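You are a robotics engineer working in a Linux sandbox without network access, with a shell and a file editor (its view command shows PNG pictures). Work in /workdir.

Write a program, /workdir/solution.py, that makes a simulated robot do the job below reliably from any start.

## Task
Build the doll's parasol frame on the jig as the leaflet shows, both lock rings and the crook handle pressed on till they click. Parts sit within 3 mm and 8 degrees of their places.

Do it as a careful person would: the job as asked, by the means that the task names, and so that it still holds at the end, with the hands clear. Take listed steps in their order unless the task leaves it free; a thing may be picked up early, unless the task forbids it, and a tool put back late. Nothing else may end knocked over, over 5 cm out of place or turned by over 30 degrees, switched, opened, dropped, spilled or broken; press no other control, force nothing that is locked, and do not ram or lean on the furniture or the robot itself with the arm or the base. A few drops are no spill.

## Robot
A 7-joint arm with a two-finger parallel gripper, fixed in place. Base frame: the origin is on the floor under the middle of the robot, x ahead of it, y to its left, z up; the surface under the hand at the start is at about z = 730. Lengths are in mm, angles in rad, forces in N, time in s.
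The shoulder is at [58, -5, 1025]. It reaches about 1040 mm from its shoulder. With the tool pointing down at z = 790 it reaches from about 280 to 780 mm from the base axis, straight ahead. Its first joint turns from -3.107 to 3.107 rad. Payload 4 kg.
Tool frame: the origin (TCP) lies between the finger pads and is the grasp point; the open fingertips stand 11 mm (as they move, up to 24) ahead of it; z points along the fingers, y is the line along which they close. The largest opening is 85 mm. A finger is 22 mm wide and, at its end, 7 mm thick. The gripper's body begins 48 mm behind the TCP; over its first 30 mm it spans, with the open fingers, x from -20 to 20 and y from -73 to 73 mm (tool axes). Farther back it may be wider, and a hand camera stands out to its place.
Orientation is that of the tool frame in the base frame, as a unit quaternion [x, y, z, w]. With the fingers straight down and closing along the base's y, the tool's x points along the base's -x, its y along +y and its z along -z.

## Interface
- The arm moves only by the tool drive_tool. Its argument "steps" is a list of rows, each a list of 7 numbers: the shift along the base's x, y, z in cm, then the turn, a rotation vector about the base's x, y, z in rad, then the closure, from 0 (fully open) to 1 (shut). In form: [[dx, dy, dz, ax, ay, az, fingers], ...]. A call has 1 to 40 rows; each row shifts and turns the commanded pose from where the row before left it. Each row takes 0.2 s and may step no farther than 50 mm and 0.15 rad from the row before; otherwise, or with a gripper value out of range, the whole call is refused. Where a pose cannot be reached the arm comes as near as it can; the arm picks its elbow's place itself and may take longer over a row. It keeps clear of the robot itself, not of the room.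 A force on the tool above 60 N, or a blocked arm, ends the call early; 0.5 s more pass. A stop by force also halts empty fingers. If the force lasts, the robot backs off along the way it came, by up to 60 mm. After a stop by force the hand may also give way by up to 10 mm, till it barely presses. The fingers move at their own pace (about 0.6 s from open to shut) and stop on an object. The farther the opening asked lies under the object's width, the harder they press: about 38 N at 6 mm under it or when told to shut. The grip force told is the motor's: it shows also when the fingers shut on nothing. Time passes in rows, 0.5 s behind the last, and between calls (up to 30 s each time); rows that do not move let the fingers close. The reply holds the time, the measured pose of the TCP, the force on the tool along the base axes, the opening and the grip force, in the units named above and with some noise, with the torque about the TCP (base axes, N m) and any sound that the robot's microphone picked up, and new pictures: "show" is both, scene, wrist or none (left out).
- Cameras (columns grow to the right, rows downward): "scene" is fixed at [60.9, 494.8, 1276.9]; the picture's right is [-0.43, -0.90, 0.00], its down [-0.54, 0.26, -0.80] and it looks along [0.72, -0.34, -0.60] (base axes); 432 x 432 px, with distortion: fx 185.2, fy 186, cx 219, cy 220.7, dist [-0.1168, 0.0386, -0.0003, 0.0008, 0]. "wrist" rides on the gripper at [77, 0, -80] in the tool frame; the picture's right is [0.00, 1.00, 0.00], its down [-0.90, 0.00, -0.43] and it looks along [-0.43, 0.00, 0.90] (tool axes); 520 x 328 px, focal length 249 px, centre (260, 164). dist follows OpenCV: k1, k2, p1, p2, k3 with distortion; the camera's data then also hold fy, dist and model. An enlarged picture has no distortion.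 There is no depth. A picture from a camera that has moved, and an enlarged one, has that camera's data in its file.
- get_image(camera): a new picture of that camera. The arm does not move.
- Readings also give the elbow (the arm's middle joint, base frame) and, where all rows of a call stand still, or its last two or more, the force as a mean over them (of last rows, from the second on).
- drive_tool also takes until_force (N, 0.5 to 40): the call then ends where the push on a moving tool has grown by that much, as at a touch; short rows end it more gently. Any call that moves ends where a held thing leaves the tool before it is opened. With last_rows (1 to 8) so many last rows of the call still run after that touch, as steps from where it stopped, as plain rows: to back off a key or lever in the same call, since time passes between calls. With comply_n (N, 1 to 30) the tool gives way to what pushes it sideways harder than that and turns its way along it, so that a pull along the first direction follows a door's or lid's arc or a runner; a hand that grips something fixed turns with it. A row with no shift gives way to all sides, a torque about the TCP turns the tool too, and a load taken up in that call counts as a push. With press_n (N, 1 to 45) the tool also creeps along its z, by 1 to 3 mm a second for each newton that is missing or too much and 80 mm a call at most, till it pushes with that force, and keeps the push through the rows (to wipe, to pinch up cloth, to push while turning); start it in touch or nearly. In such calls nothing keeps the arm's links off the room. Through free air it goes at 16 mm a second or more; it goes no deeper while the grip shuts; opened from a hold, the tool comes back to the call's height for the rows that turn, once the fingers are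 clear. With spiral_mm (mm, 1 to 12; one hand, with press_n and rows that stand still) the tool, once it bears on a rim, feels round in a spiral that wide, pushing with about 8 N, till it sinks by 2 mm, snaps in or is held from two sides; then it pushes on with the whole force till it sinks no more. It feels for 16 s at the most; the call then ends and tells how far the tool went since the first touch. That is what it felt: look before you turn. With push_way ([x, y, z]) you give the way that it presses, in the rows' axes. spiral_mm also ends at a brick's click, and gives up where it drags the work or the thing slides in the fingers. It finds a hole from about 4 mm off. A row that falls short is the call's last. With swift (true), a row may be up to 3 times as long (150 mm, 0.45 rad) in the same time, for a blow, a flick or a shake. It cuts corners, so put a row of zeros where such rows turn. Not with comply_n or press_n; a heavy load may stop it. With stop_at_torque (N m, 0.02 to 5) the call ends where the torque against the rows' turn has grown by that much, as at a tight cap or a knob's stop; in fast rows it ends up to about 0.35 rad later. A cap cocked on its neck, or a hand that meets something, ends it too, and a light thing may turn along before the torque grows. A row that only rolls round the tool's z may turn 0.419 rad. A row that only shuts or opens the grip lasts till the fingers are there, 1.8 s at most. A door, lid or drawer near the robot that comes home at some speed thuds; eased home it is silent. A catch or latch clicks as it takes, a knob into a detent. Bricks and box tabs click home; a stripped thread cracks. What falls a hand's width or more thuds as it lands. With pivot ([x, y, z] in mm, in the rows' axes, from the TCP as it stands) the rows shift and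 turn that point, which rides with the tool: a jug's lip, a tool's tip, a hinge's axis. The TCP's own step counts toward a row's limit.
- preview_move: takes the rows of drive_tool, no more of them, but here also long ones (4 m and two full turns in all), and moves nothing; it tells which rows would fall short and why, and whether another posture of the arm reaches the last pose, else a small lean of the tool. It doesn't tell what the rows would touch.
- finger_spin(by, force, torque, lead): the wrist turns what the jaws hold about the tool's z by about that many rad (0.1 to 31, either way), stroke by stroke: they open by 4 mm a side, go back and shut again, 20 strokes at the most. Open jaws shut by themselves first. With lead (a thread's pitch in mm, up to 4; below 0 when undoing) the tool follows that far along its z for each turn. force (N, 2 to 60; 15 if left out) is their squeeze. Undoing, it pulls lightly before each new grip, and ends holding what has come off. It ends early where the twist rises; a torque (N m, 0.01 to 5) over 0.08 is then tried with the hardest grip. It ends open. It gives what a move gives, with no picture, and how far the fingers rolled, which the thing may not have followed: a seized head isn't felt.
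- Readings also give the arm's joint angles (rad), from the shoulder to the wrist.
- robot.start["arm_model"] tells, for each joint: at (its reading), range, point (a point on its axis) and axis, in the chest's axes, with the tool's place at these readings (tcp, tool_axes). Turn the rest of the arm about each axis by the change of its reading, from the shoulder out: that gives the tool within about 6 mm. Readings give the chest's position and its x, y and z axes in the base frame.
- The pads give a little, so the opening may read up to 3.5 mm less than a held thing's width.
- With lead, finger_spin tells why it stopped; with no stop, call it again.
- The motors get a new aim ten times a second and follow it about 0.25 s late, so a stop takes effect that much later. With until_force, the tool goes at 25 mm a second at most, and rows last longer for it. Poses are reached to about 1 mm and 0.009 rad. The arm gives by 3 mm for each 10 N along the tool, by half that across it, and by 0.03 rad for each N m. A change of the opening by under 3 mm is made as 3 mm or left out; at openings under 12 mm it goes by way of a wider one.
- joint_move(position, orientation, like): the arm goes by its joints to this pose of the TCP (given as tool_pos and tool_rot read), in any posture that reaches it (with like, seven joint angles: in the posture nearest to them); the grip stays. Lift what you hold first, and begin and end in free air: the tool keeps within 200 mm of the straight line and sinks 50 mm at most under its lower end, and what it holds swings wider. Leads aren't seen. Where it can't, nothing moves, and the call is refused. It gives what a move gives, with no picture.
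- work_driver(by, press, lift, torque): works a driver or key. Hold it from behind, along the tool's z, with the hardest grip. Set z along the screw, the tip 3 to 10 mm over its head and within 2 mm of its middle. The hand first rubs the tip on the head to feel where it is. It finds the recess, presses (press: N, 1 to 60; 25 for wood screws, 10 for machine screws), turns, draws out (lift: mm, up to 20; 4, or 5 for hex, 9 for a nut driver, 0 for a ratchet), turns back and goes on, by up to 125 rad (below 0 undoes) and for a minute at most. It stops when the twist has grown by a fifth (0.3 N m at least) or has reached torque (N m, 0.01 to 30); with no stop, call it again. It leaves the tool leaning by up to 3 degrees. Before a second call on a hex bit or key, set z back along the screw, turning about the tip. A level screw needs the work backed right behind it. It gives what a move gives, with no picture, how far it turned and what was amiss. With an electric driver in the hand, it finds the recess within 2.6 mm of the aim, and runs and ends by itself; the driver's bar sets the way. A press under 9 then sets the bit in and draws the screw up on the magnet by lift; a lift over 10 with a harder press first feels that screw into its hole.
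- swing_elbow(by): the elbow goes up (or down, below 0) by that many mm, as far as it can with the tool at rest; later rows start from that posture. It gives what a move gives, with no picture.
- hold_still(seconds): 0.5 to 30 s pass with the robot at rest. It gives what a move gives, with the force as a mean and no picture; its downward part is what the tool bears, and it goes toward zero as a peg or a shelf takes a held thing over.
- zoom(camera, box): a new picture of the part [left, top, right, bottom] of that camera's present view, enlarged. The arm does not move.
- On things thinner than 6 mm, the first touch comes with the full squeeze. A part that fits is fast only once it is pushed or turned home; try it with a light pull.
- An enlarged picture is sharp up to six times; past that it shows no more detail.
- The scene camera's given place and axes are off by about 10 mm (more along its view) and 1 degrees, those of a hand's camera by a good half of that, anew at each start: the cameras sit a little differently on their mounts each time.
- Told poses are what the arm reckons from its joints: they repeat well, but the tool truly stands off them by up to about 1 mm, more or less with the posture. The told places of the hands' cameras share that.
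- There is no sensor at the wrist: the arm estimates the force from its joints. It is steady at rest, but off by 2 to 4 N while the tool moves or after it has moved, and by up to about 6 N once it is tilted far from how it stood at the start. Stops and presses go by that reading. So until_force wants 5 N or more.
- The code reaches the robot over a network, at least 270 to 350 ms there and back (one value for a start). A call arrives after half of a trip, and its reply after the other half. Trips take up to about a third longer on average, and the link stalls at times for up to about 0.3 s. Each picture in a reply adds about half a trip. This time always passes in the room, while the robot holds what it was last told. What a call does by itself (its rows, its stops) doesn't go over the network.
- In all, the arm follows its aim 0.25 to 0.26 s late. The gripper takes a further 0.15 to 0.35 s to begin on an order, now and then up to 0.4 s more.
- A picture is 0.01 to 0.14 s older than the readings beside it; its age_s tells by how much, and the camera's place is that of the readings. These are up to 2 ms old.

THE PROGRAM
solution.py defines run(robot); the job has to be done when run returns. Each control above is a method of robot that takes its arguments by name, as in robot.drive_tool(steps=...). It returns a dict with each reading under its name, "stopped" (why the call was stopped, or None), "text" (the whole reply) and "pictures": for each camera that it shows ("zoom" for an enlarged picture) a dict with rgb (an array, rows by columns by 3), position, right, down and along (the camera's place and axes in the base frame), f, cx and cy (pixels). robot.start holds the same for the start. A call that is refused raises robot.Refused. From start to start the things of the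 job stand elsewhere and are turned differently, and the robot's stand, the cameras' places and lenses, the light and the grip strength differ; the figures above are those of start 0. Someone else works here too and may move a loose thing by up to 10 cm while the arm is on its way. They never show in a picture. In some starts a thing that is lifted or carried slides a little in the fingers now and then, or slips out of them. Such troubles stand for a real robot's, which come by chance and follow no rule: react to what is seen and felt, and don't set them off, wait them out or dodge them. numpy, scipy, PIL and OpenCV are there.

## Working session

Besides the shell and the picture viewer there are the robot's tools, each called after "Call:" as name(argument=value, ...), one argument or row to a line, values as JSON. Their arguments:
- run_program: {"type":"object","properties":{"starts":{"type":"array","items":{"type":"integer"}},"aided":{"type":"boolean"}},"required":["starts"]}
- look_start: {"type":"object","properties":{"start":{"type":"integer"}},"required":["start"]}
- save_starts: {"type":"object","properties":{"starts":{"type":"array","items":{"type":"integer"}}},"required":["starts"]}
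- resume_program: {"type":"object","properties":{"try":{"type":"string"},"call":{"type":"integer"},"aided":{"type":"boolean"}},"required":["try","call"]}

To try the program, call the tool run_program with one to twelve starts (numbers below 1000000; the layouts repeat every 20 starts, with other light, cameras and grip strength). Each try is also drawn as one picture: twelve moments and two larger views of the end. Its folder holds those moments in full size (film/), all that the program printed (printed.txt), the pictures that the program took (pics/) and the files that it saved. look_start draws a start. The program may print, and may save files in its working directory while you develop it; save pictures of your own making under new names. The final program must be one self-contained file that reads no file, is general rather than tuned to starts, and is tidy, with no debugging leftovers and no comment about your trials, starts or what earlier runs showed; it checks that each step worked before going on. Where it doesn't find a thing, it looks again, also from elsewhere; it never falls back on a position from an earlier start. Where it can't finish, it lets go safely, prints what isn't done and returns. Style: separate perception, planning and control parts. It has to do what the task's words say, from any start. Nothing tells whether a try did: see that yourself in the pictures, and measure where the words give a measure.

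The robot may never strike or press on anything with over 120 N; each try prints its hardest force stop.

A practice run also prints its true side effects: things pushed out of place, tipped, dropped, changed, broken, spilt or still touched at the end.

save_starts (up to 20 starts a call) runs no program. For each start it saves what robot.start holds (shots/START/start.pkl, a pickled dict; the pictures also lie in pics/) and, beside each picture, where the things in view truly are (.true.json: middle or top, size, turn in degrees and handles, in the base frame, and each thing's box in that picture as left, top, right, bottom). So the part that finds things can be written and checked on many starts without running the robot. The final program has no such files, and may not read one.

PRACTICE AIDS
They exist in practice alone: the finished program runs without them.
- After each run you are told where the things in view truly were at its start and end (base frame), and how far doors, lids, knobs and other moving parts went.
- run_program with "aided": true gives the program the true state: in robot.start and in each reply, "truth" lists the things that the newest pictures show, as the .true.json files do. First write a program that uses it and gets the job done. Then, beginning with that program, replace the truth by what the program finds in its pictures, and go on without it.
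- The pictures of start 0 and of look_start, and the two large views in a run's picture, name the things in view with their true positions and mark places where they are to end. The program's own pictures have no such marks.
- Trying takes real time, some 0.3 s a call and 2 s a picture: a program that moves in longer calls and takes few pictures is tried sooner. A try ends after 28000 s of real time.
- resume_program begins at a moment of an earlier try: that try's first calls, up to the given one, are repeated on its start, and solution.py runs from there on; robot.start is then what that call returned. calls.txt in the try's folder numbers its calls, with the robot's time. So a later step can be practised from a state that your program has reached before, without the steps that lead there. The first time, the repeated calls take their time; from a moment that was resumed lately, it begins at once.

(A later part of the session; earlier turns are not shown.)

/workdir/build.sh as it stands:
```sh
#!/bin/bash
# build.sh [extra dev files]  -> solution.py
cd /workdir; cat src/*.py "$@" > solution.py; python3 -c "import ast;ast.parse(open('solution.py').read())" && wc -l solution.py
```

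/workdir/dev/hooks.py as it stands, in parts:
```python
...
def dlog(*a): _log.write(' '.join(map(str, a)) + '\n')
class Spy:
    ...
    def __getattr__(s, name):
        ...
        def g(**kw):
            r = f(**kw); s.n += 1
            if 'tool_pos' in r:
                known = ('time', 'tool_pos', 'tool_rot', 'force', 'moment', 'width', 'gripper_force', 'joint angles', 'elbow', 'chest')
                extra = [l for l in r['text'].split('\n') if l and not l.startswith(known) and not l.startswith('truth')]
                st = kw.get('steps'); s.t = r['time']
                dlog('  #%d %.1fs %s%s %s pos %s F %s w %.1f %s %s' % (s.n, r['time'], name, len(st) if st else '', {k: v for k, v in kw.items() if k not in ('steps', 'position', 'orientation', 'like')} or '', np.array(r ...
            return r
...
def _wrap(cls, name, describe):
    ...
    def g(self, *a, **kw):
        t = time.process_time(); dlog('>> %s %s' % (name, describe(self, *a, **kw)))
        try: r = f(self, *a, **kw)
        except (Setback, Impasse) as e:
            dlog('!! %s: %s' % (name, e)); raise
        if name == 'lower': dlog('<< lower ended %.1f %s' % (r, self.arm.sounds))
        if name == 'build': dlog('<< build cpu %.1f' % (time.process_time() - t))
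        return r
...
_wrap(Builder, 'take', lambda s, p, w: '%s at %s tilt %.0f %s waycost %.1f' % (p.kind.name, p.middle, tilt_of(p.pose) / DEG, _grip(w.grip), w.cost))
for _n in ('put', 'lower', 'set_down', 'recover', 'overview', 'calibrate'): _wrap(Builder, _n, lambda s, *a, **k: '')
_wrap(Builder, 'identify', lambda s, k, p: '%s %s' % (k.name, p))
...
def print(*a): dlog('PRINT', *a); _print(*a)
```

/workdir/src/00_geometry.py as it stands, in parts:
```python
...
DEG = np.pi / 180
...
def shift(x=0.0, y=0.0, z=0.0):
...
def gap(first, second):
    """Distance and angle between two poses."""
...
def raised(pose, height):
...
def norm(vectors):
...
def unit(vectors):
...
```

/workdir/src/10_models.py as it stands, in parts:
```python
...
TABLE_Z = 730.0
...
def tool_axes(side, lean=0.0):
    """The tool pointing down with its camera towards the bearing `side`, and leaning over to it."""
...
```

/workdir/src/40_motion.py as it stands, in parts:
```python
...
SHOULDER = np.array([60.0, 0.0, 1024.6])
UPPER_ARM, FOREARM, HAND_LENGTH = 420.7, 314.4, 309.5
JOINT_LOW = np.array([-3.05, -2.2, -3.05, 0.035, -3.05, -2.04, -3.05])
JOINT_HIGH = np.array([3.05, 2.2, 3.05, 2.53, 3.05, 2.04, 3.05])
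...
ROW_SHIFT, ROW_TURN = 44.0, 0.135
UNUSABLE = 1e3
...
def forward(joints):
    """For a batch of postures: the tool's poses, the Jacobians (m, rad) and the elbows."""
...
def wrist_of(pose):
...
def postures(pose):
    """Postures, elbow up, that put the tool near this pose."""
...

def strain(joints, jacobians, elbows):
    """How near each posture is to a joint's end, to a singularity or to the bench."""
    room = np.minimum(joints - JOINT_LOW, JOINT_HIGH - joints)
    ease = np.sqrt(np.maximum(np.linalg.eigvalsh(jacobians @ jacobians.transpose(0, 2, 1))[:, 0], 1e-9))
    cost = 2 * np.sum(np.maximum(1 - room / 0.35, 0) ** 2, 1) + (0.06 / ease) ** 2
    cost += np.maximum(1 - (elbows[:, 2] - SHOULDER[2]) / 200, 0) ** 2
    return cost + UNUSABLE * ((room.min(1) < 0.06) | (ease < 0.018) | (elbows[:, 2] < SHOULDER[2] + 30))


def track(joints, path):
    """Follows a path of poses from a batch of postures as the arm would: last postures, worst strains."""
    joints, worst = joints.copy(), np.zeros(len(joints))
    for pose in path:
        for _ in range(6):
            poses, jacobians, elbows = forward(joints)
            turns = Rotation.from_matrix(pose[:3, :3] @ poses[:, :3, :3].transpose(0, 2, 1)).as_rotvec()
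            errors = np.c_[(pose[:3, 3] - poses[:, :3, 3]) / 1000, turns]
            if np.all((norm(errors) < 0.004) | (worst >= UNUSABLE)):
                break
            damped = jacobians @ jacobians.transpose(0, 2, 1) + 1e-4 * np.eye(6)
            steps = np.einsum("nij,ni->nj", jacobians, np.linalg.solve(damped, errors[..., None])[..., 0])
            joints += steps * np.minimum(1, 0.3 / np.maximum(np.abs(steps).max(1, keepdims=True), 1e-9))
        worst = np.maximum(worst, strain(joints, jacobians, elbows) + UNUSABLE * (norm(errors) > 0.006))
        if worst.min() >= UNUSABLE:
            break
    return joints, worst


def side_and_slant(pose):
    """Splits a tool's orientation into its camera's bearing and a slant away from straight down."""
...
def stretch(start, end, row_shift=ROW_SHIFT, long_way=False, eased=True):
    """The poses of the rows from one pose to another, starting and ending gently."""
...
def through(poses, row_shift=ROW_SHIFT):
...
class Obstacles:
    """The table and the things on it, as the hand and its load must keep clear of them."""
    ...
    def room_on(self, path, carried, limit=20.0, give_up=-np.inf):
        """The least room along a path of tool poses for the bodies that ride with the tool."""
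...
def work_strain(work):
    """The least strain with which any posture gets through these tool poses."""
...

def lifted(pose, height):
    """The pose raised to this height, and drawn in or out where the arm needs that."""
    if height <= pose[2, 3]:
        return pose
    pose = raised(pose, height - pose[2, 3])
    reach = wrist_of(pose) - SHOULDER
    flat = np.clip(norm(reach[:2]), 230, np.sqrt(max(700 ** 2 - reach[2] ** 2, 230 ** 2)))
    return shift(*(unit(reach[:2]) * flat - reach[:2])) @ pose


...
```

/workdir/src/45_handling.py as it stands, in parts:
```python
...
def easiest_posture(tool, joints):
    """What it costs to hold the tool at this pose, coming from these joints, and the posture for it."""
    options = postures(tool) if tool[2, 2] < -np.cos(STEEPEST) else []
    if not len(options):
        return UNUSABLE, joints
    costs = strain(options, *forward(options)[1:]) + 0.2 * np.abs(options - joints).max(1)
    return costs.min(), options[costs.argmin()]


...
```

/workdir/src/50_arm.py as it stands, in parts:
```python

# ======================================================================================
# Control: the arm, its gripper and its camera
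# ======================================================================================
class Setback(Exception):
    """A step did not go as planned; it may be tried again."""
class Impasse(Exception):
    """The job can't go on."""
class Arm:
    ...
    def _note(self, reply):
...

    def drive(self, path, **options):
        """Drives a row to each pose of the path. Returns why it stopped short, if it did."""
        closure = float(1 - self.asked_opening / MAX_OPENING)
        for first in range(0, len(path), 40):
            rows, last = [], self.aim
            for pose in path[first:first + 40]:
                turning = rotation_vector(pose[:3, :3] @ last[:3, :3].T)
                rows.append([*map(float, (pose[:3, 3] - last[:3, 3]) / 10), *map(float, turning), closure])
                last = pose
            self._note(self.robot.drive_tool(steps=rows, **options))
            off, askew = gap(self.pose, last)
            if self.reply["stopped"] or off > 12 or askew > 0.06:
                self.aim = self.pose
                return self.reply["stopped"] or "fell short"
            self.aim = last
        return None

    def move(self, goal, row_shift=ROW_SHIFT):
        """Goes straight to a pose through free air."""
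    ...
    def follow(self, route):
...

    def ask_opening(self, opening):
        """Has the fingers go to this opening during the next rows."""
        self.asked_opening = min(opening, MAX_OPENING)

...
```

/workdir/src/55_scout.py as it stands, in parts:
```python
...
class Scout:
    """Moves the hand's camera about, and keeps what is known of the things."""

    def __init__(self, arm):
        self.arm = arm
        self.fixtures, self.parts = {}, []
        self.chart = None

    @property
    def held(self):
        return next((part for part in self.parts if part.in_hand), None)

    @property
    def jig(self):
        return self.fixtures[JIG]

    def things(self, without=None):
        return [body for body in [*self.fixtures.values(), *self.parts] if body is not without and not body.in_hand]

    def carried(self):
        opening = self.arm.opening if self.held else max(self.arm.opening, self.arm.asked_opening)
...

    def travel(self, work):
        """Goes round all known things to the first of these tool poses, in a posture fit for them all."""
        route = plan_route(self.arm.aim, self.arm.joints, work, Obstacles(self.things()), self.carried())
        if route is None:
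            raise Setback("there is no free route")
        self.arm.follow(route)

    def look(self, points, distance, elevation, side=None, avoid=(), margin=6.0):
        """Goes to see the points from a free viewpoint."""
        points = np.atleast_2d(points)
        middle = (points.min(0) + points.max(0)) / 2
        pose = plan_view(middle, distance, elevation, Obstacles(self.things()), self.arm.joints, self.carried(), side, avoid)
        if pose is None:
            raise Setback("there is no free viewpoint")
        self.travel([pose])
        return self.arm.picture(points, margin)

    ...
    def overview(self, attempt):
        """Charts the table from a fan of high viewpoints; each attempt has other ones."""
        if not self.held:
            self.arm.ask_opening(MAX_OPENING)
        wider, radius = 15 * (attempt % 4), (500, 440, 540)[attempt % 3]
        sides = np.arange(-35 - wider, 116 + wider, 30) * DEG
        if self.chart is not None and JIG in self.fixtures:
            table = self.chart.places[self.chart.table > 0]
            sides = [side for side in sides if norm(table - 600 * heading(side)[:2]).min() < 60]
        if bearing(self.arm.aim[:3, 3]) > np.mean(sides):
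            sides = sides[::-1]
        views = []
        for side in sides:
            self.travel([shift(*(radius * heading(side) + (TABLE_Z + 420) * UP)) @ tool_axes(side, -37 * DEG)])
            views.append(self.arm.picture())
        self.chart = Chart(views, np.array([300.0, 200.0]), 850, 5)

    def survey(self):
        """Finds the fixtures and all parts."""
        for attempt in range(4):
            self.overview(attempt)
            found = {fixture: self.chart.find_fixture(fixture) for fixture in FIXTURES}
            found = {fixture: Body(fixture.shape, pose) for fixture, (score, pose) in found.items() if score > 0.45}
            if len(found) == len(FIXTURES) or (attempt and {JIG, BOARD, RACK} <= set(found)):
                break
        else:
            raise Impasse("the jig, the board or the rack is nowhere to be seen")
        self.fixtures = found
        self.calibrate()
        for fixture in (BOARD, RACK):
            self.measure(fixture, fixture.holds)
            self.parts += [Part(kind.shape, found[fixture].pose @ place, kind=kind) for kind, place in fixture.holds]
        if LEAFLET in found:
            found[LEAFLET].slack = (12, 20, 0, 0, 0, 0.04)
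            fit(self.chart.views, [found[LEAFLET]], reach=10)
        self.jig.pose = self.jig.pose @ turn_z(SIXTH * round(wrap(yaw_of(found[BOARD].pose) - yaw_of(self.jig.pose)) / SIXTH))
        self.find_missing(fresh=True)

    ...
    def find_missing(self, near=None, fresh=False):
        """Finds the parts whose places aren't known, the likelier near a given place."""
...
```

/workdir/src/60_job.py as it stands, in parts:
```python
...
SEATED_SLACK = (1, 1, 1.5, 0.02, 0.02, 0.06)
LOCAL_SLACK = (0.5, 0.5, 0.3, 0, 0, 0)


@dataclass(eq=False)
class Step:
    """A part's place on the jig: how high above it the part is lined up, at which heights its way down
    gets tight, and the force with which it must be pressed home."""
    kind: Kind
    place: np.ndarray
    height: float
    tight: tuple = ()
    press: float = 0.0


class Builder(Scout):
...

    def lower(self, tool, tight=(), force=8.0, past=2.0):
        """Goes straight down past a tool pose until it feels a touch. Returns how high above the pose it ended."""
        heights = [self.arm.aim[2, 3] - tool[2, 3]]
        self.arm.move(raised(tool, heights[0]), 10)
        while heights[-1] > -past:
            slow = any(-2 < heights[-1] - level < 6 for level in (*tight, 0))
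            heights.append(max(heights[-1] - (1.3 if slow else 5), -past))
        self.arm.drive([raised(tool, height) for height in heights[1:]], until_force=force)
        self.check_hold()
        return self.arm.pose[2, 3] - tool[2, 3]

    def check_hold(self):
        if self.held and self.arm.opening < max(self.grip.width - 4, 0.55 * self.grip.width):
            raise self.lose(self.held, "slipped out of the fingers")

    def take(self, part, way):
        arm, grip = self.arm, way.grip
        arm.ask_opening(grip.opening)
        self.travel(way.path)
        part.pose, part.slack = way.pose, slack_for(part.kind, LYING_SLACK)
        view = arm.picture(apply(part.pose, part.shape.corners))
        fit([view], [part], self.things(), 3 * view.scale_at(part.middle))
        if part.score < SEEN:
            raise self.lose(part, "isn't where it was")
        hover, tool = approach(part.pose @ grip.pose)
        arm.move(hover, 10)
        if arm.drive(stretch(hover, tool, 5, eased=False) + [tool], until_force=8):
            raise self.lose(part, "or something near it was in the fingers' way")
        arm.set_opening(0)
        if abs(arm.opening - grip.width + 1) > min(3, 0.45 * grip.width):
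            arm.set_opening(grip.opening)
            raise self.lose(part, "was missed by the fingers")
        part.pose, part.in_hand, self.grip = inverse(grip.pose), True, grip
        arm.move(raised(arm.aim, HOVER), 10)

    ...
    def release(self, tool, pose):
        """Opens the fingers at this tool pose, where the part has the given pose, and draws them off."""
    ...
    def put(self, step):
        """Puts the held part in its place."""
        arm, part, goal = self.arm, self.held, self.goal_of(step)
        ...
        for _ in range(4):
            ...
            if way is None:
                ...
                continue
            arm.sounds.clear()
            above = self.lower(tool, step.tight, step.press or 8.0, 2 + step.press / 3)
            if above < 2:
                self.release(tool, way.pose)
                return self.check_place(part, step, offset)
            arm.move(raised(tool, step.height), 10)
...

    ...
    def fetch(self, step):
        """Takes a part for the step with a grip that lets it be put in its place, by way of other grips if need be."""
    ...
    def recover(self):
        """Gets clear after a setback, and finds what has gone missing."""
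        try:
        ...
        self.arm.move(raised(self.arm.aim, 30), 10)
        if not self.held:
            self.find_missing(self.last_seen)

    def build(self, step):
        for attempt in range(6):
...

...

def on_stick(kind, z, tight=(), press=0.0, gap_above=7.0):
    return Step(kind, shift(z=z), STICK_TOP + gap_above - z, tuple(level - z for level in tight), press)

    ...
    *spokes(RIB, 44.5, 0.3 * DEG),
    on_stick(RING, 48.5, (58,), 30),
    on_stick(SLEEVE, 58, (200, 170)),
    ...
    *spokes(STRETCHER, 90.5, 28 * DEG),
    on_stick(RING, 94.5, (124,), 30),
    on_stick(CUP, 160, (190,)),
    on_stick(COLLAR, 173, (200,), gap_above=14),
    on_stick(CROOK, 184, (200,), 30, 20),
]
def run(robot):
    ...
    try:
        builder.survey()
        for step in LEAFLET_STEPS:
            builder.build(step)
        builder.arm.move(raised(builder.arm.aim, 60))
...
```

```bash
cd /workdir && python3 - <<'E'
p='src/40_motion.py'; s=open(p).read()
old=s[s.index('def strain('):s.index('def track(')]
s=s.replace(old,'''def elbow_offset(poses, elbows):
    """How far each elbow has swung out of the upright plane through the shoulder and the wrist."""
    out = unit((poses[:, :3, 3] - HAND_LENGTH * poses[:, :3, 2] - SHOULDER)[:, :2])
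    return np.abs(out[:, 0] * (elbows - SHOULDER)[:, 1] - out[:, 1] * (elbows - SHOULDER)[:, 0])


def strain(joints, poses, jacobians, elbows):
    """How near each posture is to a joint's end, to a singularity, to the robot's body or to the bench."""
    room = np.minimum(joints - JOINT_LOW, JOINT_HIGH - joints)
    ease = np.sqrt(np.maximum(np.linalg.eigvalsh(jacobians @ jacobians.transpose(0, 2, 1))[:, 0], 1e-9))
    cost = 2 * np.sum(np.maximum(1 - room / 0.35, 0) ** 2, 1) + (0.06 / ease) ** 2
    cost += np.maximum(1 - (elbows[:, 2] - SHOULDER[2]) / 200, 0) ** 2 + (elbow_offset(poses, elbows) / 260) ** 4
    return cost + UNUSABLE * ((room.min(1) < 0.06) | (ease < 0.018) | (elbows[:, 2] < SHOULDER[2] + 30))


''')
s=s.replace("JOINT_LOW = np.array([-3.05, -2.2,","JOINT_LOW = np.array([-3.05, -0.4,")
s=s.replace("strain(joints, jacobians, elbows) + UNUSABLE","strain(joints, poses, jacobians, elbows) + UNUSABLE")
old=s[s.index('def lifted('):]
s=s.replace(old,'''def lifted(pose, height, upright):
    """The pose raised to this height, set upright if wanted, and drawn in or out where the arm needs that."""
    if height <= pose[2, 3] and not upright:
        return pose
    pose = raised(pose, max(height - pose[2, 3], 0))
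    if upright:
        pose = shift(*pose[:3, 3]) @ tool_axes(side_and_slant(pose)[0])
    reach = wrist_of(pose) - SHOULDER
    flat = np.clip(norm(reach[:2]), 230, np.sqrt(max(700 ** 2 - reach[2] ** 2, 230 ** 2)))
    return shift(*(unit(reach[:2]) * flat - reach[:2])) @ pose


@dataclass
class Route:
    """Rows to drive, then (if the posture has to change) a move by the joints, then more rows."""
    first: list
    swap: tuple = None
    last: list = field(default_factory=list)


def plan_route(start, joints, work, obstacles, carried):
    """A free route to the first of the poses `work` that ends in a posture fit for them all."""
    goal, job, now = work[0], through(work, 60), np.array([joints], float)
    least, lowest = work_strain(work), max(start[2, 3], goal[2, 3])
    bearable = max(12.0, track(now, [start])[1][0] + 2)
    heights = [lowest] + [h for h in TABLE_Z + np.array([90, 130, 180, 240, 290, 340]) if h > lowest + 15]

    def free(first, second, long_way=False):
        needed = min(12.0, max(0.7 * obstacles.room_on([pose for pose in (first, second) if pose is start or pose is goal],
                                                       carried), 0.5))
        return obstacles.room_on(stretch(first, second, 14, long_way, False), carried, needed + 1, needed) >= needed

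    def rows(first, second, long_way=False):
        return stretch(first, second, ROW_SHIFT, long_way) if max(gap(first, second)) > 1e-4 else []

    fallback = None
    for upright, height in [(False, 0), *itertools.product((False, True), heights)]:
        above, over = lifted(start, height, upright), lifted(goal, height, upright)
        for long_way in (False, True):
            path = rows(start, above) + rows(above, over, long_way) + rows(over, goal)
            arrived, on_way = track(now, path)
            at_work = track(arrived, job)[1][0] if on_way[0] < bearable else UNUSABLE
            good = at_work < least + 1.2
            if (good or (at_work < 6 and not fallback)) and free(above, over, long_way) and free(start, above) and free(over, goal):
                fallback = Route(path)
                if good:
                    return fallback
    for height, upright in itertools.product(heights, (False, True)):
        above, over = lifted(start, height, upright), lifted(goal, height, upright)
        risen, rising = track(now, rows(start, above))
        options = postures(over)
        if rising[0] >= bearable or not len(options):
            continue
        options = track(options, [over])[0]
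        costs = track(options, [over, *rows(over, goal), *job])[1] + 0.15 * np.abs(options - risen).max(1)
        if costs.min() >= UNUSABLE or not (free(start, above) and free(over, goal)):
            continue
        for best in np.argsort(costs)[:3]:
            sweep = forward(np.linspace(risen[0], options[best], 40))[0]
            if costs[best] < UNUSABLE and obstacles.room_on(sweep, carried, 41, 40) >= 40:
                return Route(rows(start, above), (over, options[best]), rows(over, goal))
    return fallback


def way_out(pose, obstacles, carried):
    """The lowest pose straight above this one at which the hand and its load are clear of all things."""
    for height in range(0, 260, 10):
        if obstacles.room_on([raised(pose, height)], carried, 4) >= 3:
            return raised(pose, height)
    return raised(pose, 40)
''')
open(p,'w').write(s)

p='src/45_handling.py'; s=open(p).read()
s=s.replace("strain(options, *forward(options)[1:])","strain(options, *forward(options))")
open(p,'w').write(s)

p='src/50_arm.py'; s=open(p).read()
s=s.replace('''    def ask_opening(self, opening):''','''    def centre_elbow(self, allowed):
        """Swings the elbow up if it stands farther out to a side than allowed."""
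        if elbow_offset(*forward(self.joints[None])[::2])[0] > allowed:
            self._note(self.robot.swing_elbow(by=300))

    def ask_opening(self, opening):''')
open(p,'w').write(s)

p='src/55_scout.py'; s=open(p).read()
old=s[s.index('    def travel('):s.index('    def look(')]
s=s.replace(old,'''    def travel(self, work):
        """Goes round all known things to the first of these tool poses, in a posture fit for them all."""
        arm, obstacles = self.arm, Obstacles(self.things())
        for allowed, rise in ((130, 0), (30, 0), (30, 60)):
            clear = raised(way_out(arm.aim, obstacles, self.carried()), rise)
            if clear[2, 3] > arm.aim[2, 3] + 1:
                arm.move(clear, 10)
            arm.centre_elbow(allowed)
            route = plan_route(arm.aim, arm.joints, work, obstacles, self.carried())
            if route:
                return arm.follow(route)
        raise Setback("there is no free route")

''')
s=s.replace('''        wider, radius = 15 * (attempt % 4), (500, 440, 540)[attempt % 3]
        sides = np.arange(-35 - wider, 116 + wider, 30) * DEG
''','''        wider, radius = 12 * (attempt % 4), (540, 470, 600)[attempt % 3]
        sides = np.arange(-42 - wider, 110 + wider, 25) * DEG
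''')
s=s.replace("@ tool_axes(side, -37 * DEG)])","@ tool_axes(side + np.pi / 2, -25 * DEG)])")
open(p,'w').write(s)

p='src/60_job.py'; s=open(p).read()
s=s.replace('''            arm.sounds.clear()
            above = self.lower(tool, step.tight, step.press or 8.0, 2 + step.press / 3)
            if above < 2:
                self.release(tool, way.pose)
''','''            arm.sounds.clear()
            if self.lower(tool, step.tight) < 2.5 and (not step.clicks or self.press(tool)):
                self.release(tool, way.pose)
''')
s=s.replace('''    def check_hold(self):''','''    def press(self, tool):
        """Pushes down from where the hand is, harder each time, until there is a click."""
        arm = self.arm
        for force in (27, 34, 40):
            if not arm.clicked:
                arm.drive([raised(tool, -depth) for depth in np.arange(1, force / ARM_STIFFNESS + 3, 1.5)], until_force=force)
                arm.move(tool, 5)
        self.check_hold()
        return arm.clicked

    def check_hold(self):''')
s=s.replace("def lower(self, tool, tight=(), force=8.0, past=2.0):","def lower(self, tool, tight=(), past=2.0):").replace("for height in heights[1:]], until_force=force)","for height in heights[1:]], until_force=TOUCH)")
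s=s.replace("+ [tool], until_force=8)","+ [tool], until_force=TOUCH)")
s=s.replace("LOCAL_SLACK = (0.5, 0.5, 0.3, 0, 0, 0)\n","LOCAL_SLACK = (0.5, 0.5, 0.3, 0, 0, 0)\nTOUCH = 8.0\nARM_STIFFNESS = 1.8\n")
s=s.replace('''gets tight, and the force with which it must be pressed home."""''','''gets tight, and whether it must be pressed home till it clicks."""''').replace("    press: float = 0.0","    clicks: bool = False")
s=s.replace("def on_stick(kind, z, tight=(), press=0.0, gap_above=7.0):","def on_stick(kind, z, tight=(), clicks=False, gap_above=7.0):").replace("for level in tight), press)","for level in tight), clicks)")
s=s.replace("(58,), 30)","(58,), clicks=True)").replace("(124,), 30)","(124,), clicks=True)").replace("(200,), 30, 20)","(200,), clicks=True, gap_above=20)")
s=s.replace('''        builder.survey()
''','''        builder.persist(builder.survey)
''')
old=s[s.index('    def build(self, step):'):s.index('# ======================================================================================\n# The job')]
s=s.replace(old,'''    def persist(self, action):
        """Does something; after a setback, recovers and tries it again."""
        for attempt in range(6):
            try:
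                if attempt:
                    self.recover()
                return action()
            except Setback as setback:
                reason = setback
                print(f"Setback: {reason}")
        raise Impasse(reason)

    def build(self, step):
        if not self.held:
            self.fetch(step)
        self.put(step)


''')
s=s.replace("            builder.build(step)","            builder.persist(functools.partial(builder.build, step))")
s=s.replace("        if not self.held:\n            self.find_missing(self.last_seen)","        if self.parts and not self.held:\n            self.find_missing(self.last_seen)")
open(p,'w').write(s)
p='src/50_arm.py'; s=open(p).read()
s=s.replace('''    def drive(self, path, **options):''','''    @property
    def clicked(self):
        return any("snap" in sound or "click" in sound for sound in self.sounds)

    def drive(self, path, **options):''')
open(p,'w').write(s)
p='src/55_scout.py'; s=open(p).read()
s=s.replace("        self.fixtures = found\n","        self.fixtures, self.parts = found, []\n")
open(p,'w').write(s)
p='dev/hooks.py'; s=open(p).read()
s=s.replace("for _n in ('put', 'lower',","for _n in ('put', 'lower', 'press',").replace("if name == 'lower': dlog('<< lower ended %.1f %s' % (r, self.arm.sounds))","if name in ('lower', 'press'): dlog('<< %s ended %.1f %s' % (name, r, self.arm.sounds))")
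s=s.replace("and not l.startswith('truth')]","and not l.startswith(('truth', 'joints allow', 'mean force'))]")
open(p,'w').write(s)
E
./build.sh dev/hooks.py
```

```text
1984 solution.py
```

Call:
run_program(
  starts=[0,3,7,10],
  aided=true,
)

```text
start 0: the program ran to its end; ended at 545 s after 208 calls; force stops 0; side effects: none; picture: runs/019_start0/film.png
truly, at the start (base frame, mm): short black notch middle [712.0, -259.0, 748.0], turned -159.0 degrees; yellow stop sleeve middle [582.0, -123.0, 753.0], turned -90.0 degrees; tall green runner middle [414.0, -267.0, 759.0], turned 167.0 degrees; gold tip cup middle [734.0, -183.0, 736.0], turned 130.0 degrees; red collar middle [652.0, -123.0, 751.0], turned -90.0 degrees; long bamboo rib middle [571.0, 515.0, 760.0], turned 5.0 degrees; red stretcher middle [433.0, 502.0, 755.0], turned 5.0 degrees; long bamboo rib middle [574.0, 481.0, 760.0], turned 5.0 degrees; red stretcher middle [436.0, 468.0, 755.0], turned 5.0 degrees; long bamboo rib middle [577.0, 447.0, 760.0], turned 5.0 degrees; red stretcher middle [439.0, 434.0, 755.0], turned 5.0 degrees; long bamboo rib middle [581.0, 413.0, 760.0], turned 5.0 degrees; red stretcher middle [442.0, 400.0, 755.0], turned 5.0 degrees; long bamboo rib middle [584.0, 379.0, 760.0], turned 5.0 degrees; red stretcher middle [446.0, 366.0, 755.0], turned 5.0 degrees; long bamboo rib middle [587.0, 346.0, 760.0], turned 5.0 degrees
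truly, at the end (base frame, mm): short black notch middle [552.0, 120.0, 776.0], turned 150.0 degrees; tall green runner middle [414.0, -267.0, 759.0], turned 167.0 degrees; long bamboo rib middle [429.0, 458.0, 757.0], turned 27.0 degrees; red stretcher middle [433.0, 502.0, 755.0], turned 5.0 degrees; long bamboo rib middle [475.0, 164.0, 778.0], turned 150.0 degrees; red stretcher middle [436.0, 469.0, 755.0], turned 5.0 degrees; long bamboo rib middle [553.0, 209.0, 778.0], turned 90.0 degrees; red stretcher middle [429.0, 442.0, 758.0], turned 34.0 degrees; long bamboo rib middle [629.0, 165.0, 778.0], turned 30.0 degrees; red stretcher middle [442.0, 400.0, 755.0], turned 5.0 degrees; long bamboo rib middle [629.0, 76.0, 778.0], turned -30.0 degrees; red stretcher middle [446.0, 366.0, 755.0], turned 5.0 degrees; long bamboo rib middle [552.0, 31.0, 778.0], turned -90.0 degrees; red stretcher middle [449.0, 332.0, 755.0], turned 5.0 degrees; white lock ring middle [512.0, -123.0, 752.0], turned -90.0 degrees; white lock ring middle [512.0, -207.0, 752.0], turned -90.0 degrees
Setback: the arm stopped on its way: stopped in row 7: the held thing left the tool; the commanded pose is now the measured one
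Setback: the rib lies where it can't be gripped
Setback: the rib lies where it can't be gripped
Setback: the rib lies where it can't be gripped
Setback: the rib lies where it can't be gripped
Setback: the rib lies where it can't be gripped
Stopped: the rib lies where it can't be gripped
Not done: rib, lock ring, sleeve, runner, stretcher, stretcher, stretcher, stretcher, stretcher, stretcher, lock ring, tip cup, collar, crook handle

start 3: the program ran to its end; ended at 641 s after 238 calls; force stops 0; side effects: none; picture: runs/019_start3/film.png
truly, at the start (base frame, mm): short black notch middle [477.0, 194.0, 754.0], turned 41.0 degrees; yellow stop sleeve middle [569.0, 325.0, 753.0], turned -45.0 degrees; tall green runner middle [588.0, 104.0, 752.0], turned 78.0 degrees; gold tip cup middle [660.0, 180.0, 736.0], turned -20.0 degrees; red collar middle [619.0, 374.0, 751.0], turned -45.0 degrees; long bamboo rib middle [118.0, 793.0, 760.0], turned 55.0 degrees; red stretcher middle [39.0, 679.0, 755.0], turned 55.0 degrees; long bamboo rib middle [146.0, 773.0, 760.0], turned 55.0 degrees; red stretcher middle [67.0, 659.0, 755.0], turned 55.0 degrees; long bamboo rib middle [174.0, 754.0, 760.0], turned 55.0 degrees; red stretcher middle [95.0, 640.0, 755.0], turned 55.0 degrees; long bamboo rib middle [202.0, 734.0, 760.0], turned 55.0 degrees; red stretcher middle [123.0, 621.0, 755.0], turned 55.0 degrees; long bamboo rib middle [230.0, 715.0, 760.0], turned 55.0 degrees; red stretcher middle [151.0, 601.0, 755.0], turned 55.0 degrees; long bamboo rib middle [258.0, 695.0, 760.0], turned 55.0 degrees
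truly, at the end (base frame, mm): short black notch middle [376.0, 475.0, 776.0], turned 75.0 degrees; yellow stop sleeve middle [569.0, 325.0, 753.0], turned -45.0 degrees; tall green runner middle [588.0, 104.0, 752.0], turned 78.0 degrees; gold tip cup middle [660.0, 180.0, 736.0], turned -20.0 degrees; long bamboo rib middle [118.0, 793.0, 760.0], turned 55.0 degrees; red stretcher middle [39.0, 679.0, 755.0], turned 55.0 degrees; long bamboo rib middle [146.0, 773.0, 760.0], turned 55.0 degrees; red stretcher middle [67.0, 659.0, 755.0], turned 55.0 degrees; long bamboo rib middle [243.0, 701.0, 760.0], turned 59.0 degrees; red stretcher middle [95.0, 640.0, 755.0], turned 55.0 degrees; long bamboo rib middle [398.0, 559.0, 778.0], turned 75.0 degrees; red stretcher middle [123.0, 621.0, 755.0], turned 55.0 degrees; long bamboo rib middle [460.0, 497.0, 778.0], turned 15.0 degrees; red stretcher middle [151.0, 601.0, 755.0], turned 55.0 degrees; long bamboo rib middle [437.0, 412.0, 778.0], turned -45.0 degrees; red stretcher middle [178.0, 582.0, 755.0], turned 55.0 degrees
Setback: the rib wouldn't go into its place
Setback: the rib wouldn't go into its place
Setback: the arm stopped on its way: stopped in row 4: the held thing left the tool; the commanded pose is now the measured one
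Setback: the rib lies where it can't be gripped
Setback: the rib lies where it can't be gripped
Setback: the rib lies where it can't be gripped
Setback: the rib lies where it can't be gripped
Setback: the rib lies where it can't be gripped
Stopped: the rib lies where it can't be gripped
Not done: rib, rib, rib, lock ring, sleeve, runner, stretcher, stretcher, stretcher, stretcher, stretcher, stretcher, lock ring, tip cup, collar, crook handle

start 7: the program ran to its end; ended at 958 s after 353 calls; force stops 2, the hardest at 63 N; side effects: none; picture: runs/019_start7/film.png
truly, at the start (base frame, mm): short black notch middle [515.0, 98.0, 750.0], turned 95.0 degrees; yellow stop sleeve middle [597.0, 275.0, 753.0], turned -37.0 degrees; tall green runner middle [575.0, 47.0, 759.0], turned 136.0 degrees; gold tip cup middle [725.0, 215.0, 743.0], turned -117.0 degrees; red collar middle [639.0, 331.0, 751.0], turned -37.0 degrees; long bamboo rib middle [164.0, 744.0, 760.0], turned 45.0 degrees; red stretcher middle [67.0, 645.0, 755.0], turned 45.0 degrees; long bamboo rib middle [188.0, 720.0, 760.0], turned 45.0 degrees; red stretcher middle [91.0, 621.0, 755.0], turned 45.0 degrees; long bamboo rib middle [213.0, 696.0, 760.0], turned 45.0 degrees; red stretcher middle [115.0, 598.0, 755.0], turned 45.0 degrees; long bamboo rib middle [237.0, 673.0, 760.0], turned 45.0 degrees; red stretcher middle [140.0, 574.0, 755.0], turned 45.0 degrees; long bamboo rib middle [261.0, 649.0, 760.0], turned 45.0 degrees; red stretcher middle [164.0, 550.0, 755.0], turned 45.0 degrees; long bamboo rib middle [285.0, 625.0, 760.0], turned 45.0 degrees
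truly, at the end (base frame, mm): short black notch middle [672.0, 43.0, 755.0], turned -148.0 degrees; yellow stop sleeve middle [597.0, 275.0, 753.0], turned -37.0 degrees; tall green runner middle [575.0, 47.0, 759.0], turned 136.0 degrees; gold tip cup middle [725.0, 215.0, 743.0], turned -117.0 degrees; long bamboo rib middle [703.0, -23.0, 751.0], turned -51.0 degrees; red stretcher middle [67.0, 645.0, 755.0], turned 45.0 degrees; long bamboo rib middle [683.0, -26.0, 739.0], turned -63.0 degrees; red stretcher middle [91.0, 621.0, 755.0], turned 45.0 degrees; long bamboo rib middle [710.0, 89.0, 738.0], turned -90.0 degrees; red stretcher middle [115.0, 597.0, 755.0], turned 45.0 degrees; long bamboo rib middle [833.0, 9.0, 738.0], turned -136.0 degrees; red stretcher middle [140.0, 574.0, 755.0], turned 45.0 degrees; long bamboo rib middle [723.0, -4.0, 751.0], turned -56.0 degrees; red stretcher middle [164.0, 550.0, 755.0], turned 45.0 degrees; long bamboo rib middle [673.0, -71.0, 738.0], turned 96.0 degrees; red stretcher middle [188.0, 526.0, 755.0], turned 45.0 degrees
Setback: the arm stopped on its way: fell short
Setback: the arm stopped on its way: stopped in row 24: the force on the tool passed its limit at 63 N (the readings are from after the stop); the commanded pose is now the measured one
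Setback: the arm stopped on its way: stopped in row 25: the force on the tool passed its limit at 61 N (the readings are from after the stop); the commanded pose is now the measured one
Setback: the lock ring wouldn't go into its place
Setback: the lock ring wouldn't go into its place
Setback: the lock ring wouldn't go into its place
Stopped: the lock ring wouldn't go into its place
Not done: lock ring, sleeve, runner, stretcher, stretcher, stretcher, stretcher, stretcher, stretcher, lock ring, tip cup, collar, crook handle

start 10: the program ran to its end; ended at 739 s after 241 calls; force stops 0; side effects: none; picture: runs/019_start10/film.png
truly, at the start (base frame, mm): short black notch middle [442.0, -73.0, 754.0], turned -90.0 degrees; yellow stop sleeve middle [582.0, -73.0, 753.0], turned -90.0 degrees; tall green runner middle [533.0, -241.0, 752.0], turned -85.0 degrees; gold tip cup middle [730.0, -117.0, 736.0], turned 156.0 degrees; red collar middle [652.0, -73.0, 751.0], turned -90.0 degrees; long bamboo rib middle [601.0, 573.0, 760.0], turned -7.0 degrees; red stretcher middle [463.0, 589.0, 755.0], turned -7.0 degrees; long bamboo rib middle [597.0, 540.0, 760.0], turned -7.0 degrees; red stretcher middle [460.0, 555.0, 755.0], turned -7.0 degrees; long bamboo rib middle [593.0, 506.0, 760.0], turned -7.0 degrees; red stretcher middle [456.0, 522.0, 755.0], turned -7.0 degrees; long bamboo rib middle [590.0, 472.0, 760.0], turned -7.0 degrees; red stretcher middle [452.0, 488.0, 755.0], turned -7.0 degrees; long bamboo rib middle [586.0, 438.0, 760.0], turned -7.0 degrees; red stretcher middle [448.0, 454.0, 755.0], turned -7.0 degrees; long bamboo rib middle [582.0, 405.0, 760.0], turned -7.0 degrees
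truly, at the end (base frame, mm): short black notch middle [552.0, 170.0, 776.0], turned -30.0 degrees; yellow stop sleeve middle [582.0, -73.0, 753.0], turned -90.0 degrees; tall green runner middle [533.0, -241.0, 752.0], turned -85.0 degrees; gold tip cup middle [730.0, -117.0, 736.0], turned 156.0 degrees; long bamboo rib middle [601.0, 573.0, 760.0], turned -7.0 degrees; red stretcher middle [463.0, 589.0, 755.0], turned -7.0 degrees; long bamboo rib middle [546.0, 363.0, 740.0], turned 33.0 degrees; red stretcher middle [460.0, 555.0, 755.0], turned -7.0 degrees; long bamboo rib middle [552.0, 259.0, 778.0], turned 90.0 degrees; red stretcher middle [456.0, 522.0, 755.0], turned -7.0 degrees; long bamboo rib middle [629.0, 215.0, 778.0], turned 30.0 degrees; red stretcher middle [452.0, 488.0, 755.0], turned -7.0 degrees; long bamboo rib middle [629.0, 126.0, 778.0], turned -30.0 degrees; red stretcher middle [448.0, 454.0, 755.0], turned -7.0 degrees; long bamboo rib middle [552.0, 81.0, 778.0], turned -90.0 degrees; red stretcher middle [444.0, 420.0, 755.0], turned -7.0 degrees
Setback: the arm stopped on its way: stopped in row 9: the held thing left the tool; the commanded pose is now the measured one
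Setback: the rib lies where it can't be gripped
Setback: the rib lies where it can't be gripped
Setback: the rib lies where it can't be gripped
Setback: the rib lies where it can't be gripped
Setback: the rib lies where it can't be gripped
Stopped: the rib lies where it can't be gripped
Not done: rib, rib, lock ring, sleeve, runner, stretcher, stretcher, stretcher, stretcher, stretcher, stretcher, lock ring, tip cup, collar, crook handle
```

```bash
cd /workdir; tail -n 8 runs/019_*/printed.txt
```

```text
==> runs/019_start0/printed.txt <==
Setback: the arm stopped on its way: stopped in row 7: the held thing left the tool; the commanded pose is now the measured one
Setback: the rib lies where it can't be gripped
Setback: the rib lies where it can't be gripped
Setback: the rib lies where it can't be gripped
Setback: the rib lies where it can't be gripped
Setback: the rib lies where it can't be gripped
Stopped: the rib lies where it can't be gripped
Not done: rib, lock ring, sleeve, runner, stretcher, stretcher, stretcher, stretcher, stretcher, stretcher, lock ring, tip cup, collar, crook handle

==> runs/019_start10/printed.txt <==
Setback: the arm stopped on its way: stopped in row 9: the held thing left the tool; the commanded pose is now the measured one
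Setback: the rib lies where it can't be gripped
Setback: the rib lies where it can't be gripped
Setback: the rib lies where it can't be gripped
Setback: the rib lies where it can't be gripped
Setback: the rib lies where it can't be gripped
Stopped: the rib lies where it can't be gripped
Not done: rib, rib, lock ring, sleeve, runner, stretcher, stretcher, stretcher, stretcher, stretcher, stretcher, lock ring, tip cup, collar, crook handle

==> runs/019_start3/printed.txt <==
Setback: the arm stopped on its way: stopped in row 4: the held thing left the tool; the commanded pose is now the measured one
Setback: the rib lies where it can't be gripped
Setback: the rib lies where it can't be gripped
Setback: the rib lies where it can't be gripped
Setback: the rib lies where it can't be gripped
Setback: the rib lies where it can't be gripped
Stopped: the rib lies where it can't be gripped
Not done: rib, rib, rib, lock ring, sleeve, runner, stretcher, stretcher, stretcher, stretcher, stretcher, stretcher, lock ring, tip cup, collar, crook handle

==> runs/019_start7/printed.txt <==
Setback: the arm stopped on its way: fell short
Setback: the arm stopped on its way: stopped in row 24: the force on the tool passed its limit at 63 N (the readings are from after the stop); the commanded pose is now the measured one
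Setback: the arm stopped on its way: stopped in row 25: the force on the tool passed its limit at 61 N (the readings are from after the stop); the commanded pose is now the measured one
Setback: the lock ring wouldn't go into its place
Setback: the lock ring wouldn't go into its place
Setback: the lock ring wouldn't go into its place
Stopped: the lock ring wouldn't go into its place
Not done: lock ring, sleeve, runner, stretcher, stretcher, stretcher, stretcher, stretcher, stretcher, lock ring, tip cup, collar, crook handle
```

```bash
cd /workdir && for s in 0 10; do echo "=== $s"; grep -n "held thing left" -B14 -A22 runs/019_start$s/log.txt | head -38 | sed 's/ spread.*//; s/  */ /g' | cut -c1-200; done
```

```text
=== 0
211- #124 287.0s drive_tool5 pos [493. 154.3 830.6] F [ 0.3 0.8 -0.9] w 16.8 
212- pic37 #125 zoom 1.4 view-aim [ 0.14 -0.51 -0.23] view-pose [ 0.98 -0.27 -0.35] q [ 0.22 0.61 -0.24 1.81 0.3 0.71 1.98]
213-fit40 check_place rib score 0.92 d [-0.21 0.8 0.49 -0.44 0.59 0.03]
214-<< build cpu 1.5
215->> build ========== 6 rib
216->> take rib at [570.45 515.27 759.98] tilt 0 w 5 lean 0 cost 0.0 waycost 1.4
217- #126 293.4s drive_tool21 pos [546.3 512.9 810.5] F [ 1.2 -2.2 -0.6] w 16.8 
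218- pic38 #127 zoom 1.4 view-aim [-1.22 -0.53 0.03] view-pose [ 0.69 -0.33 0.16] q [ 0.88 1.23 0.34 0.5 -0.33 1.44 -0.62]
219-fit41 take rib score 0.89 d [ 0.51 -0.39 -0.17 -0.05 0. 0.03]
220- #128 295.3s drive_tool2 pos [548. 512.9 810. ] F [ 0.9 -1.5 -0.3] w 16.8 
221- #129 297.9s drive_tool9 {'until_force': 8.0} pos [547.9 512.8 772.4] F [1.2 0.2 1.2] w 16.8 
222- #130 299.3s drive_tool1 pos [548.1 512.8 772.8] F [1.2 0.3 1.3] w 5.0 
223- #131 301.3s drive_tool6 pos [548.5 513. 811.2] F [ 0.6 -0.3 -2.9] w 5.0 
224->> put 
225: #132 304.3s drive_tool34 pos [509.4 468. 971.7] F [ 0.5 1.5 -0.6] w 0.0 stopped in row 7: the held thing left the tool; the commanded pose is now the measured one heard: thud | stopped in row 7: 
226:!! put: the arm stopped on its way: stopped in row 7: the held thing left the tool; the commanded pose is now the measured one
227:!! build: the arm stopped on its way: stopped in row 7: the held thing left the tool; the commanded pose is now the measured one
228:PRINT Setback: the arm stopped on its way: stopped in row 7: the held thing left the tool; the commanded pose is now the measured one
229->> recover 
230- #133 306.1s drive_tool5 pos [ 509.6 467.5 1002.3] F [ 0.1 -0.6 -2.4] w 0.0 
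231->> overview 
232- #134 311.2s drive_tool21 pos [ 286.2 458.1 1149. ] F [ 0. -0.6 -0.9] w 85.1 
233- pic39 #135 zoom 1.0 view-aim [ 0.77 0.02 -0.88] view-pose [ 0.73 -0.14 0.12] q [ 0.74 0.51 -0.24 0.95 -0.32 1.71 1.59]
234- #136 314.1s drive_tool7 pos [ 452.5 294.6 1149.7] F [ 0.4 0. -1.7] w 85.1 
235- pic40 #137 zoom 1.0 view-aim [0.67 0.2 0.07] view-pose [ 1.05 -0.29 0.37] q [ 0.33 0.47 -0.09 1.01 -0.4 1.74 1.69]
236- #138 316.9s drive_tool7 pos [ 534.2 75.2 1150.4] F [0.5 1. 0.6] w 85.1 
237- pic41 #139 zoom 1.0 view-aim [-0.22 -0.4 -0.75] view-pose [ 0.32 -0.45 -1.15] q [-0.07 0.45 0.09 1.04 -0.47 1.77 1.79]
238- #140 319.6s drive_tool7 pos [ 515.7 -157.8 1150.1] F [ 0.6 -1.2 1.1] w 85.1 
239- pic42 #141 zoom 1.0 view-aim [ 0.19 0.14 -0.09] view-pose [ 0.9 0.06 -0.19] q [-0.46 0.47 0.27 1.01 -0.54 1.83 1.88]
240- #142 323.2s drive_tool7 pos [ 401. -359.9 1151.3] F [ 0.9 -0.1 0.3] w 85.1 
241- pic43 #143 zoom 1.0 view-aim [0.32 1.1 1.23] view-pose [ 0.62 -0.33 -0.07] q [-0.88 0.53 0.38 0.92 -0.6 1.89 1.93]
242->> identify rib [555. 525. 748.]
243- #144 332.4s drive_tool26 pos [523.3 493.7 918.7] F [-0.6 0.4 -0.1] w 85.1 
244- pic44 #145 zoom 1.6 view-aim [ 1.21 0.44 -0.1 ] view-pose [ 0.8 -0.37 0.79] q [ 0.59 0.8 -0.46 1.21 0.45 0.89 2.83]
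245- #146 338.4s drive_tool22 pos [545.8 491.1 921.1] F [ 0.7 -1.1 -1. ] w 85.1 
246- pic45 #147 zoom 1.6 view-aim [ 0.2 -0.46 -0.38] view-pose [0.5 0.22 0.65] q [ 0.74 0.97 -0.07 0.71 -0.02 1.36 0.54]
247-fit42 locate best rib score 0.50 ev 3.8 d [ 8.29 -1.2 -1.24 -13.15 -1.91 -1.2 ] mid [495.92 533.57 732.85] tilt 3 | 0.48/3.5/3 0.45/3.1/2 0.41/2.7/174 0.45/3.1/1 0.45/3.1/2 0.50/3.8/3 0.48/3.6/3 0
248->> build ========== 6 rib
=== 10
206- #120 278.6s drive_tool10 {'until_force': 8.0} pos [548.1 408.1 775.3] F [-0.6 0. 1.9] w 4.8 
207-<< lower ended -0.3 []
208- #121 279.9s drive_tool2 pos [547.9 408. 775.3] F [-0.7 0.1 0.2] w 4.8 
209- #122 281.4s drive_tool1 pos [547.9 408. 775.2] F [-0.8 0. -0.6] w 16.7 
210- #123 283.3s drive_tool5 pos [547.9 408.1 814. ] F [-0.4 1.1 -1.5] w 16.7 
211->> take rib at [579.99 405.43 759.98] tilt 0 w 5 lean 8 cost 0.0 waycost 0.5
212- #124 285.6s drive_tool6 pos [562.2 406.2 812.7] F [-0.5 0.3 -1.4] w 16.7 
213- pic37 #125 zoom 1.4 view-aim [ 0.42 -0.56 0.31] view-pose [-0.48 0.83 -0.47] q [ 0.72 1.11 0.26 0.76 -0.32 1.4 -0.63]
214-fit40 take rib score 0.88 d [-0.37 0.25 -0.24 -0.15 0.09 -0.17]
215- #126 287.5s drive_tool2 pos [561.2 407.7 811.6] F [ 0. 0.2 -1.3] w 16.7 
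216- #127 290.2s drive_tool9 {'until_force': 8.0} pos [561.5 407.4 773.6] F [ 1.2 1.2 -2. ] w 16.7 
217- #128 291.7s drive_tool1 pos [561.6 407.4 773.9] F [ 1.2 0.9 -2. ] w 5.1 
218- #129 293.8s drive_tool6 pos [561. 407.6 812.1] F [ 0.4 0.2 -1.4] w 4.8 
219->> put 
220: #130 296.6s drive_tool22 pos [534.1 327.9 813. ] F [ 1.1 0. -0.9] w 0.0 stopped in row 9: the held thing left the tool; the commanded pose is now the measured one heard: thud | stopped in row 9: 
221:!! put: the arm stopped on its way: stopped in row 9: the held thing left the tool; the commanded pose is now the measured one
222:!! build: the arm stopped on its way: stopped in row 9: the held thing left the tool; the commanded pose is now the measured one
223:PRINT Setback: the arm stopped on its way: stopped in row 9: the held thing left the tool; the commanded pose is now the measured one
224->> recover 
225- #131 298.5s drive_tool5 pos [534.2 328. 843.4] F [ 0.6 0.2 -1.6] w 0.0 
226->> overview 
227- #132 302.5s drive_tool15 pos [ 286.1 457.8 1150.4] F [ 0.4 -0.9 -2.2] w 85.1 
228- pic38 #133 zoom 1.0 view-aim [-0.27 0.8 0.13] view-pose [-0.21 0.95 -0.27] q [ 0.62 0.55 -0.5 0.94 -0.18 1.69 1.5 ]
229- #134 305.8s drive_tool7 pos [ 453.2 293.6 1149.9] F [ 0.2 0.3 -1.1] w 85.1 
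230- pic39 #135 zoom 1.0 view-aim [ 0.09 0.28 -0.07] view-pose [-0.23 0.79 0.03] q [ 0.19 0.48 -0.35 1.01 -0.27 1.7 1.6 ]
231- #136 308.9s drive_tool7 pos [ 534.7 74. 1149.5] F [-0.1 1.1 -0.3] w 85.1 
232- pic40 #137 zoom 1.0 view-aim [-0.11 -0.14 0.02] view-pose [-0.06 1.01 0.52] q [-0.24 0.46 -0.22 1.03 -0.34 1.72 1.71]
233- #138 311.9s drive_tool7 pos [ 516.8 -158.9 1149.4] F [ 0.2 2.3 -2.3] w 85.1 
234- pic41 #139 zoom 1.0 view-aim [ 0.15 0.07 -0.41] view-pose [-0.24 1.09 0.19] q [-0.62 0.48 -0.03 1. -0.41 1.78 1.8 ]
235- #140 314.8s drive_tool7 pos [ 401.3 -362.4 1149.4] F [-0.7 1.6 -0.8] w 85.1 
236- pic42 #141 zoom 1.0 view-aim [-0.22 -0.7 -0.35] view-pose [-0.22 0.37 0.25] q [-1.02 0.53 0.1 0.9 -0.48 1.85 1.84]
237->> identify rib [660. 390. 748.]
238- #142 323.9s drive_tool24 pos [621.4 366.3 919.2] F [-0.3 -0.4 0.4] w 85.1 
239- pic43 #143 zoom 1.5 view-aim [ 0.48 -0.02 -0.21] view-pose [-0.25 0.97 0.17] q [ 0.32 0.8 -0.53 1.23 0.53 0.9 2.74]
240- #144 329.9s drive_tool22 pos [643.8 359.8 921.2] F [-0.2 0.5 -2.5] w 85.1 
241- pic44 #145 zoom 1.5 view-aim [ 0.45 0.6 -0.65] view-pose [-0.55 1.01 0.28] q [ 0.48 0.95 -0.11 0.77 0.03 1.32 0.49]
242-fit41 locate best rib score 0.49 ev 3.4 d [ -3.92 -0.07 -7.5 162.44 -2.44 -0.6 ] mid [628.58 377.74 740.35] tilt 162 | 0.38/2.1/6 0.49/3.4/162 0.33/1.2/3 0.31/1.1/16 0.33/1.4/165 0.26/0.2/162 0.34
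243->> build ========== 5 rib
```

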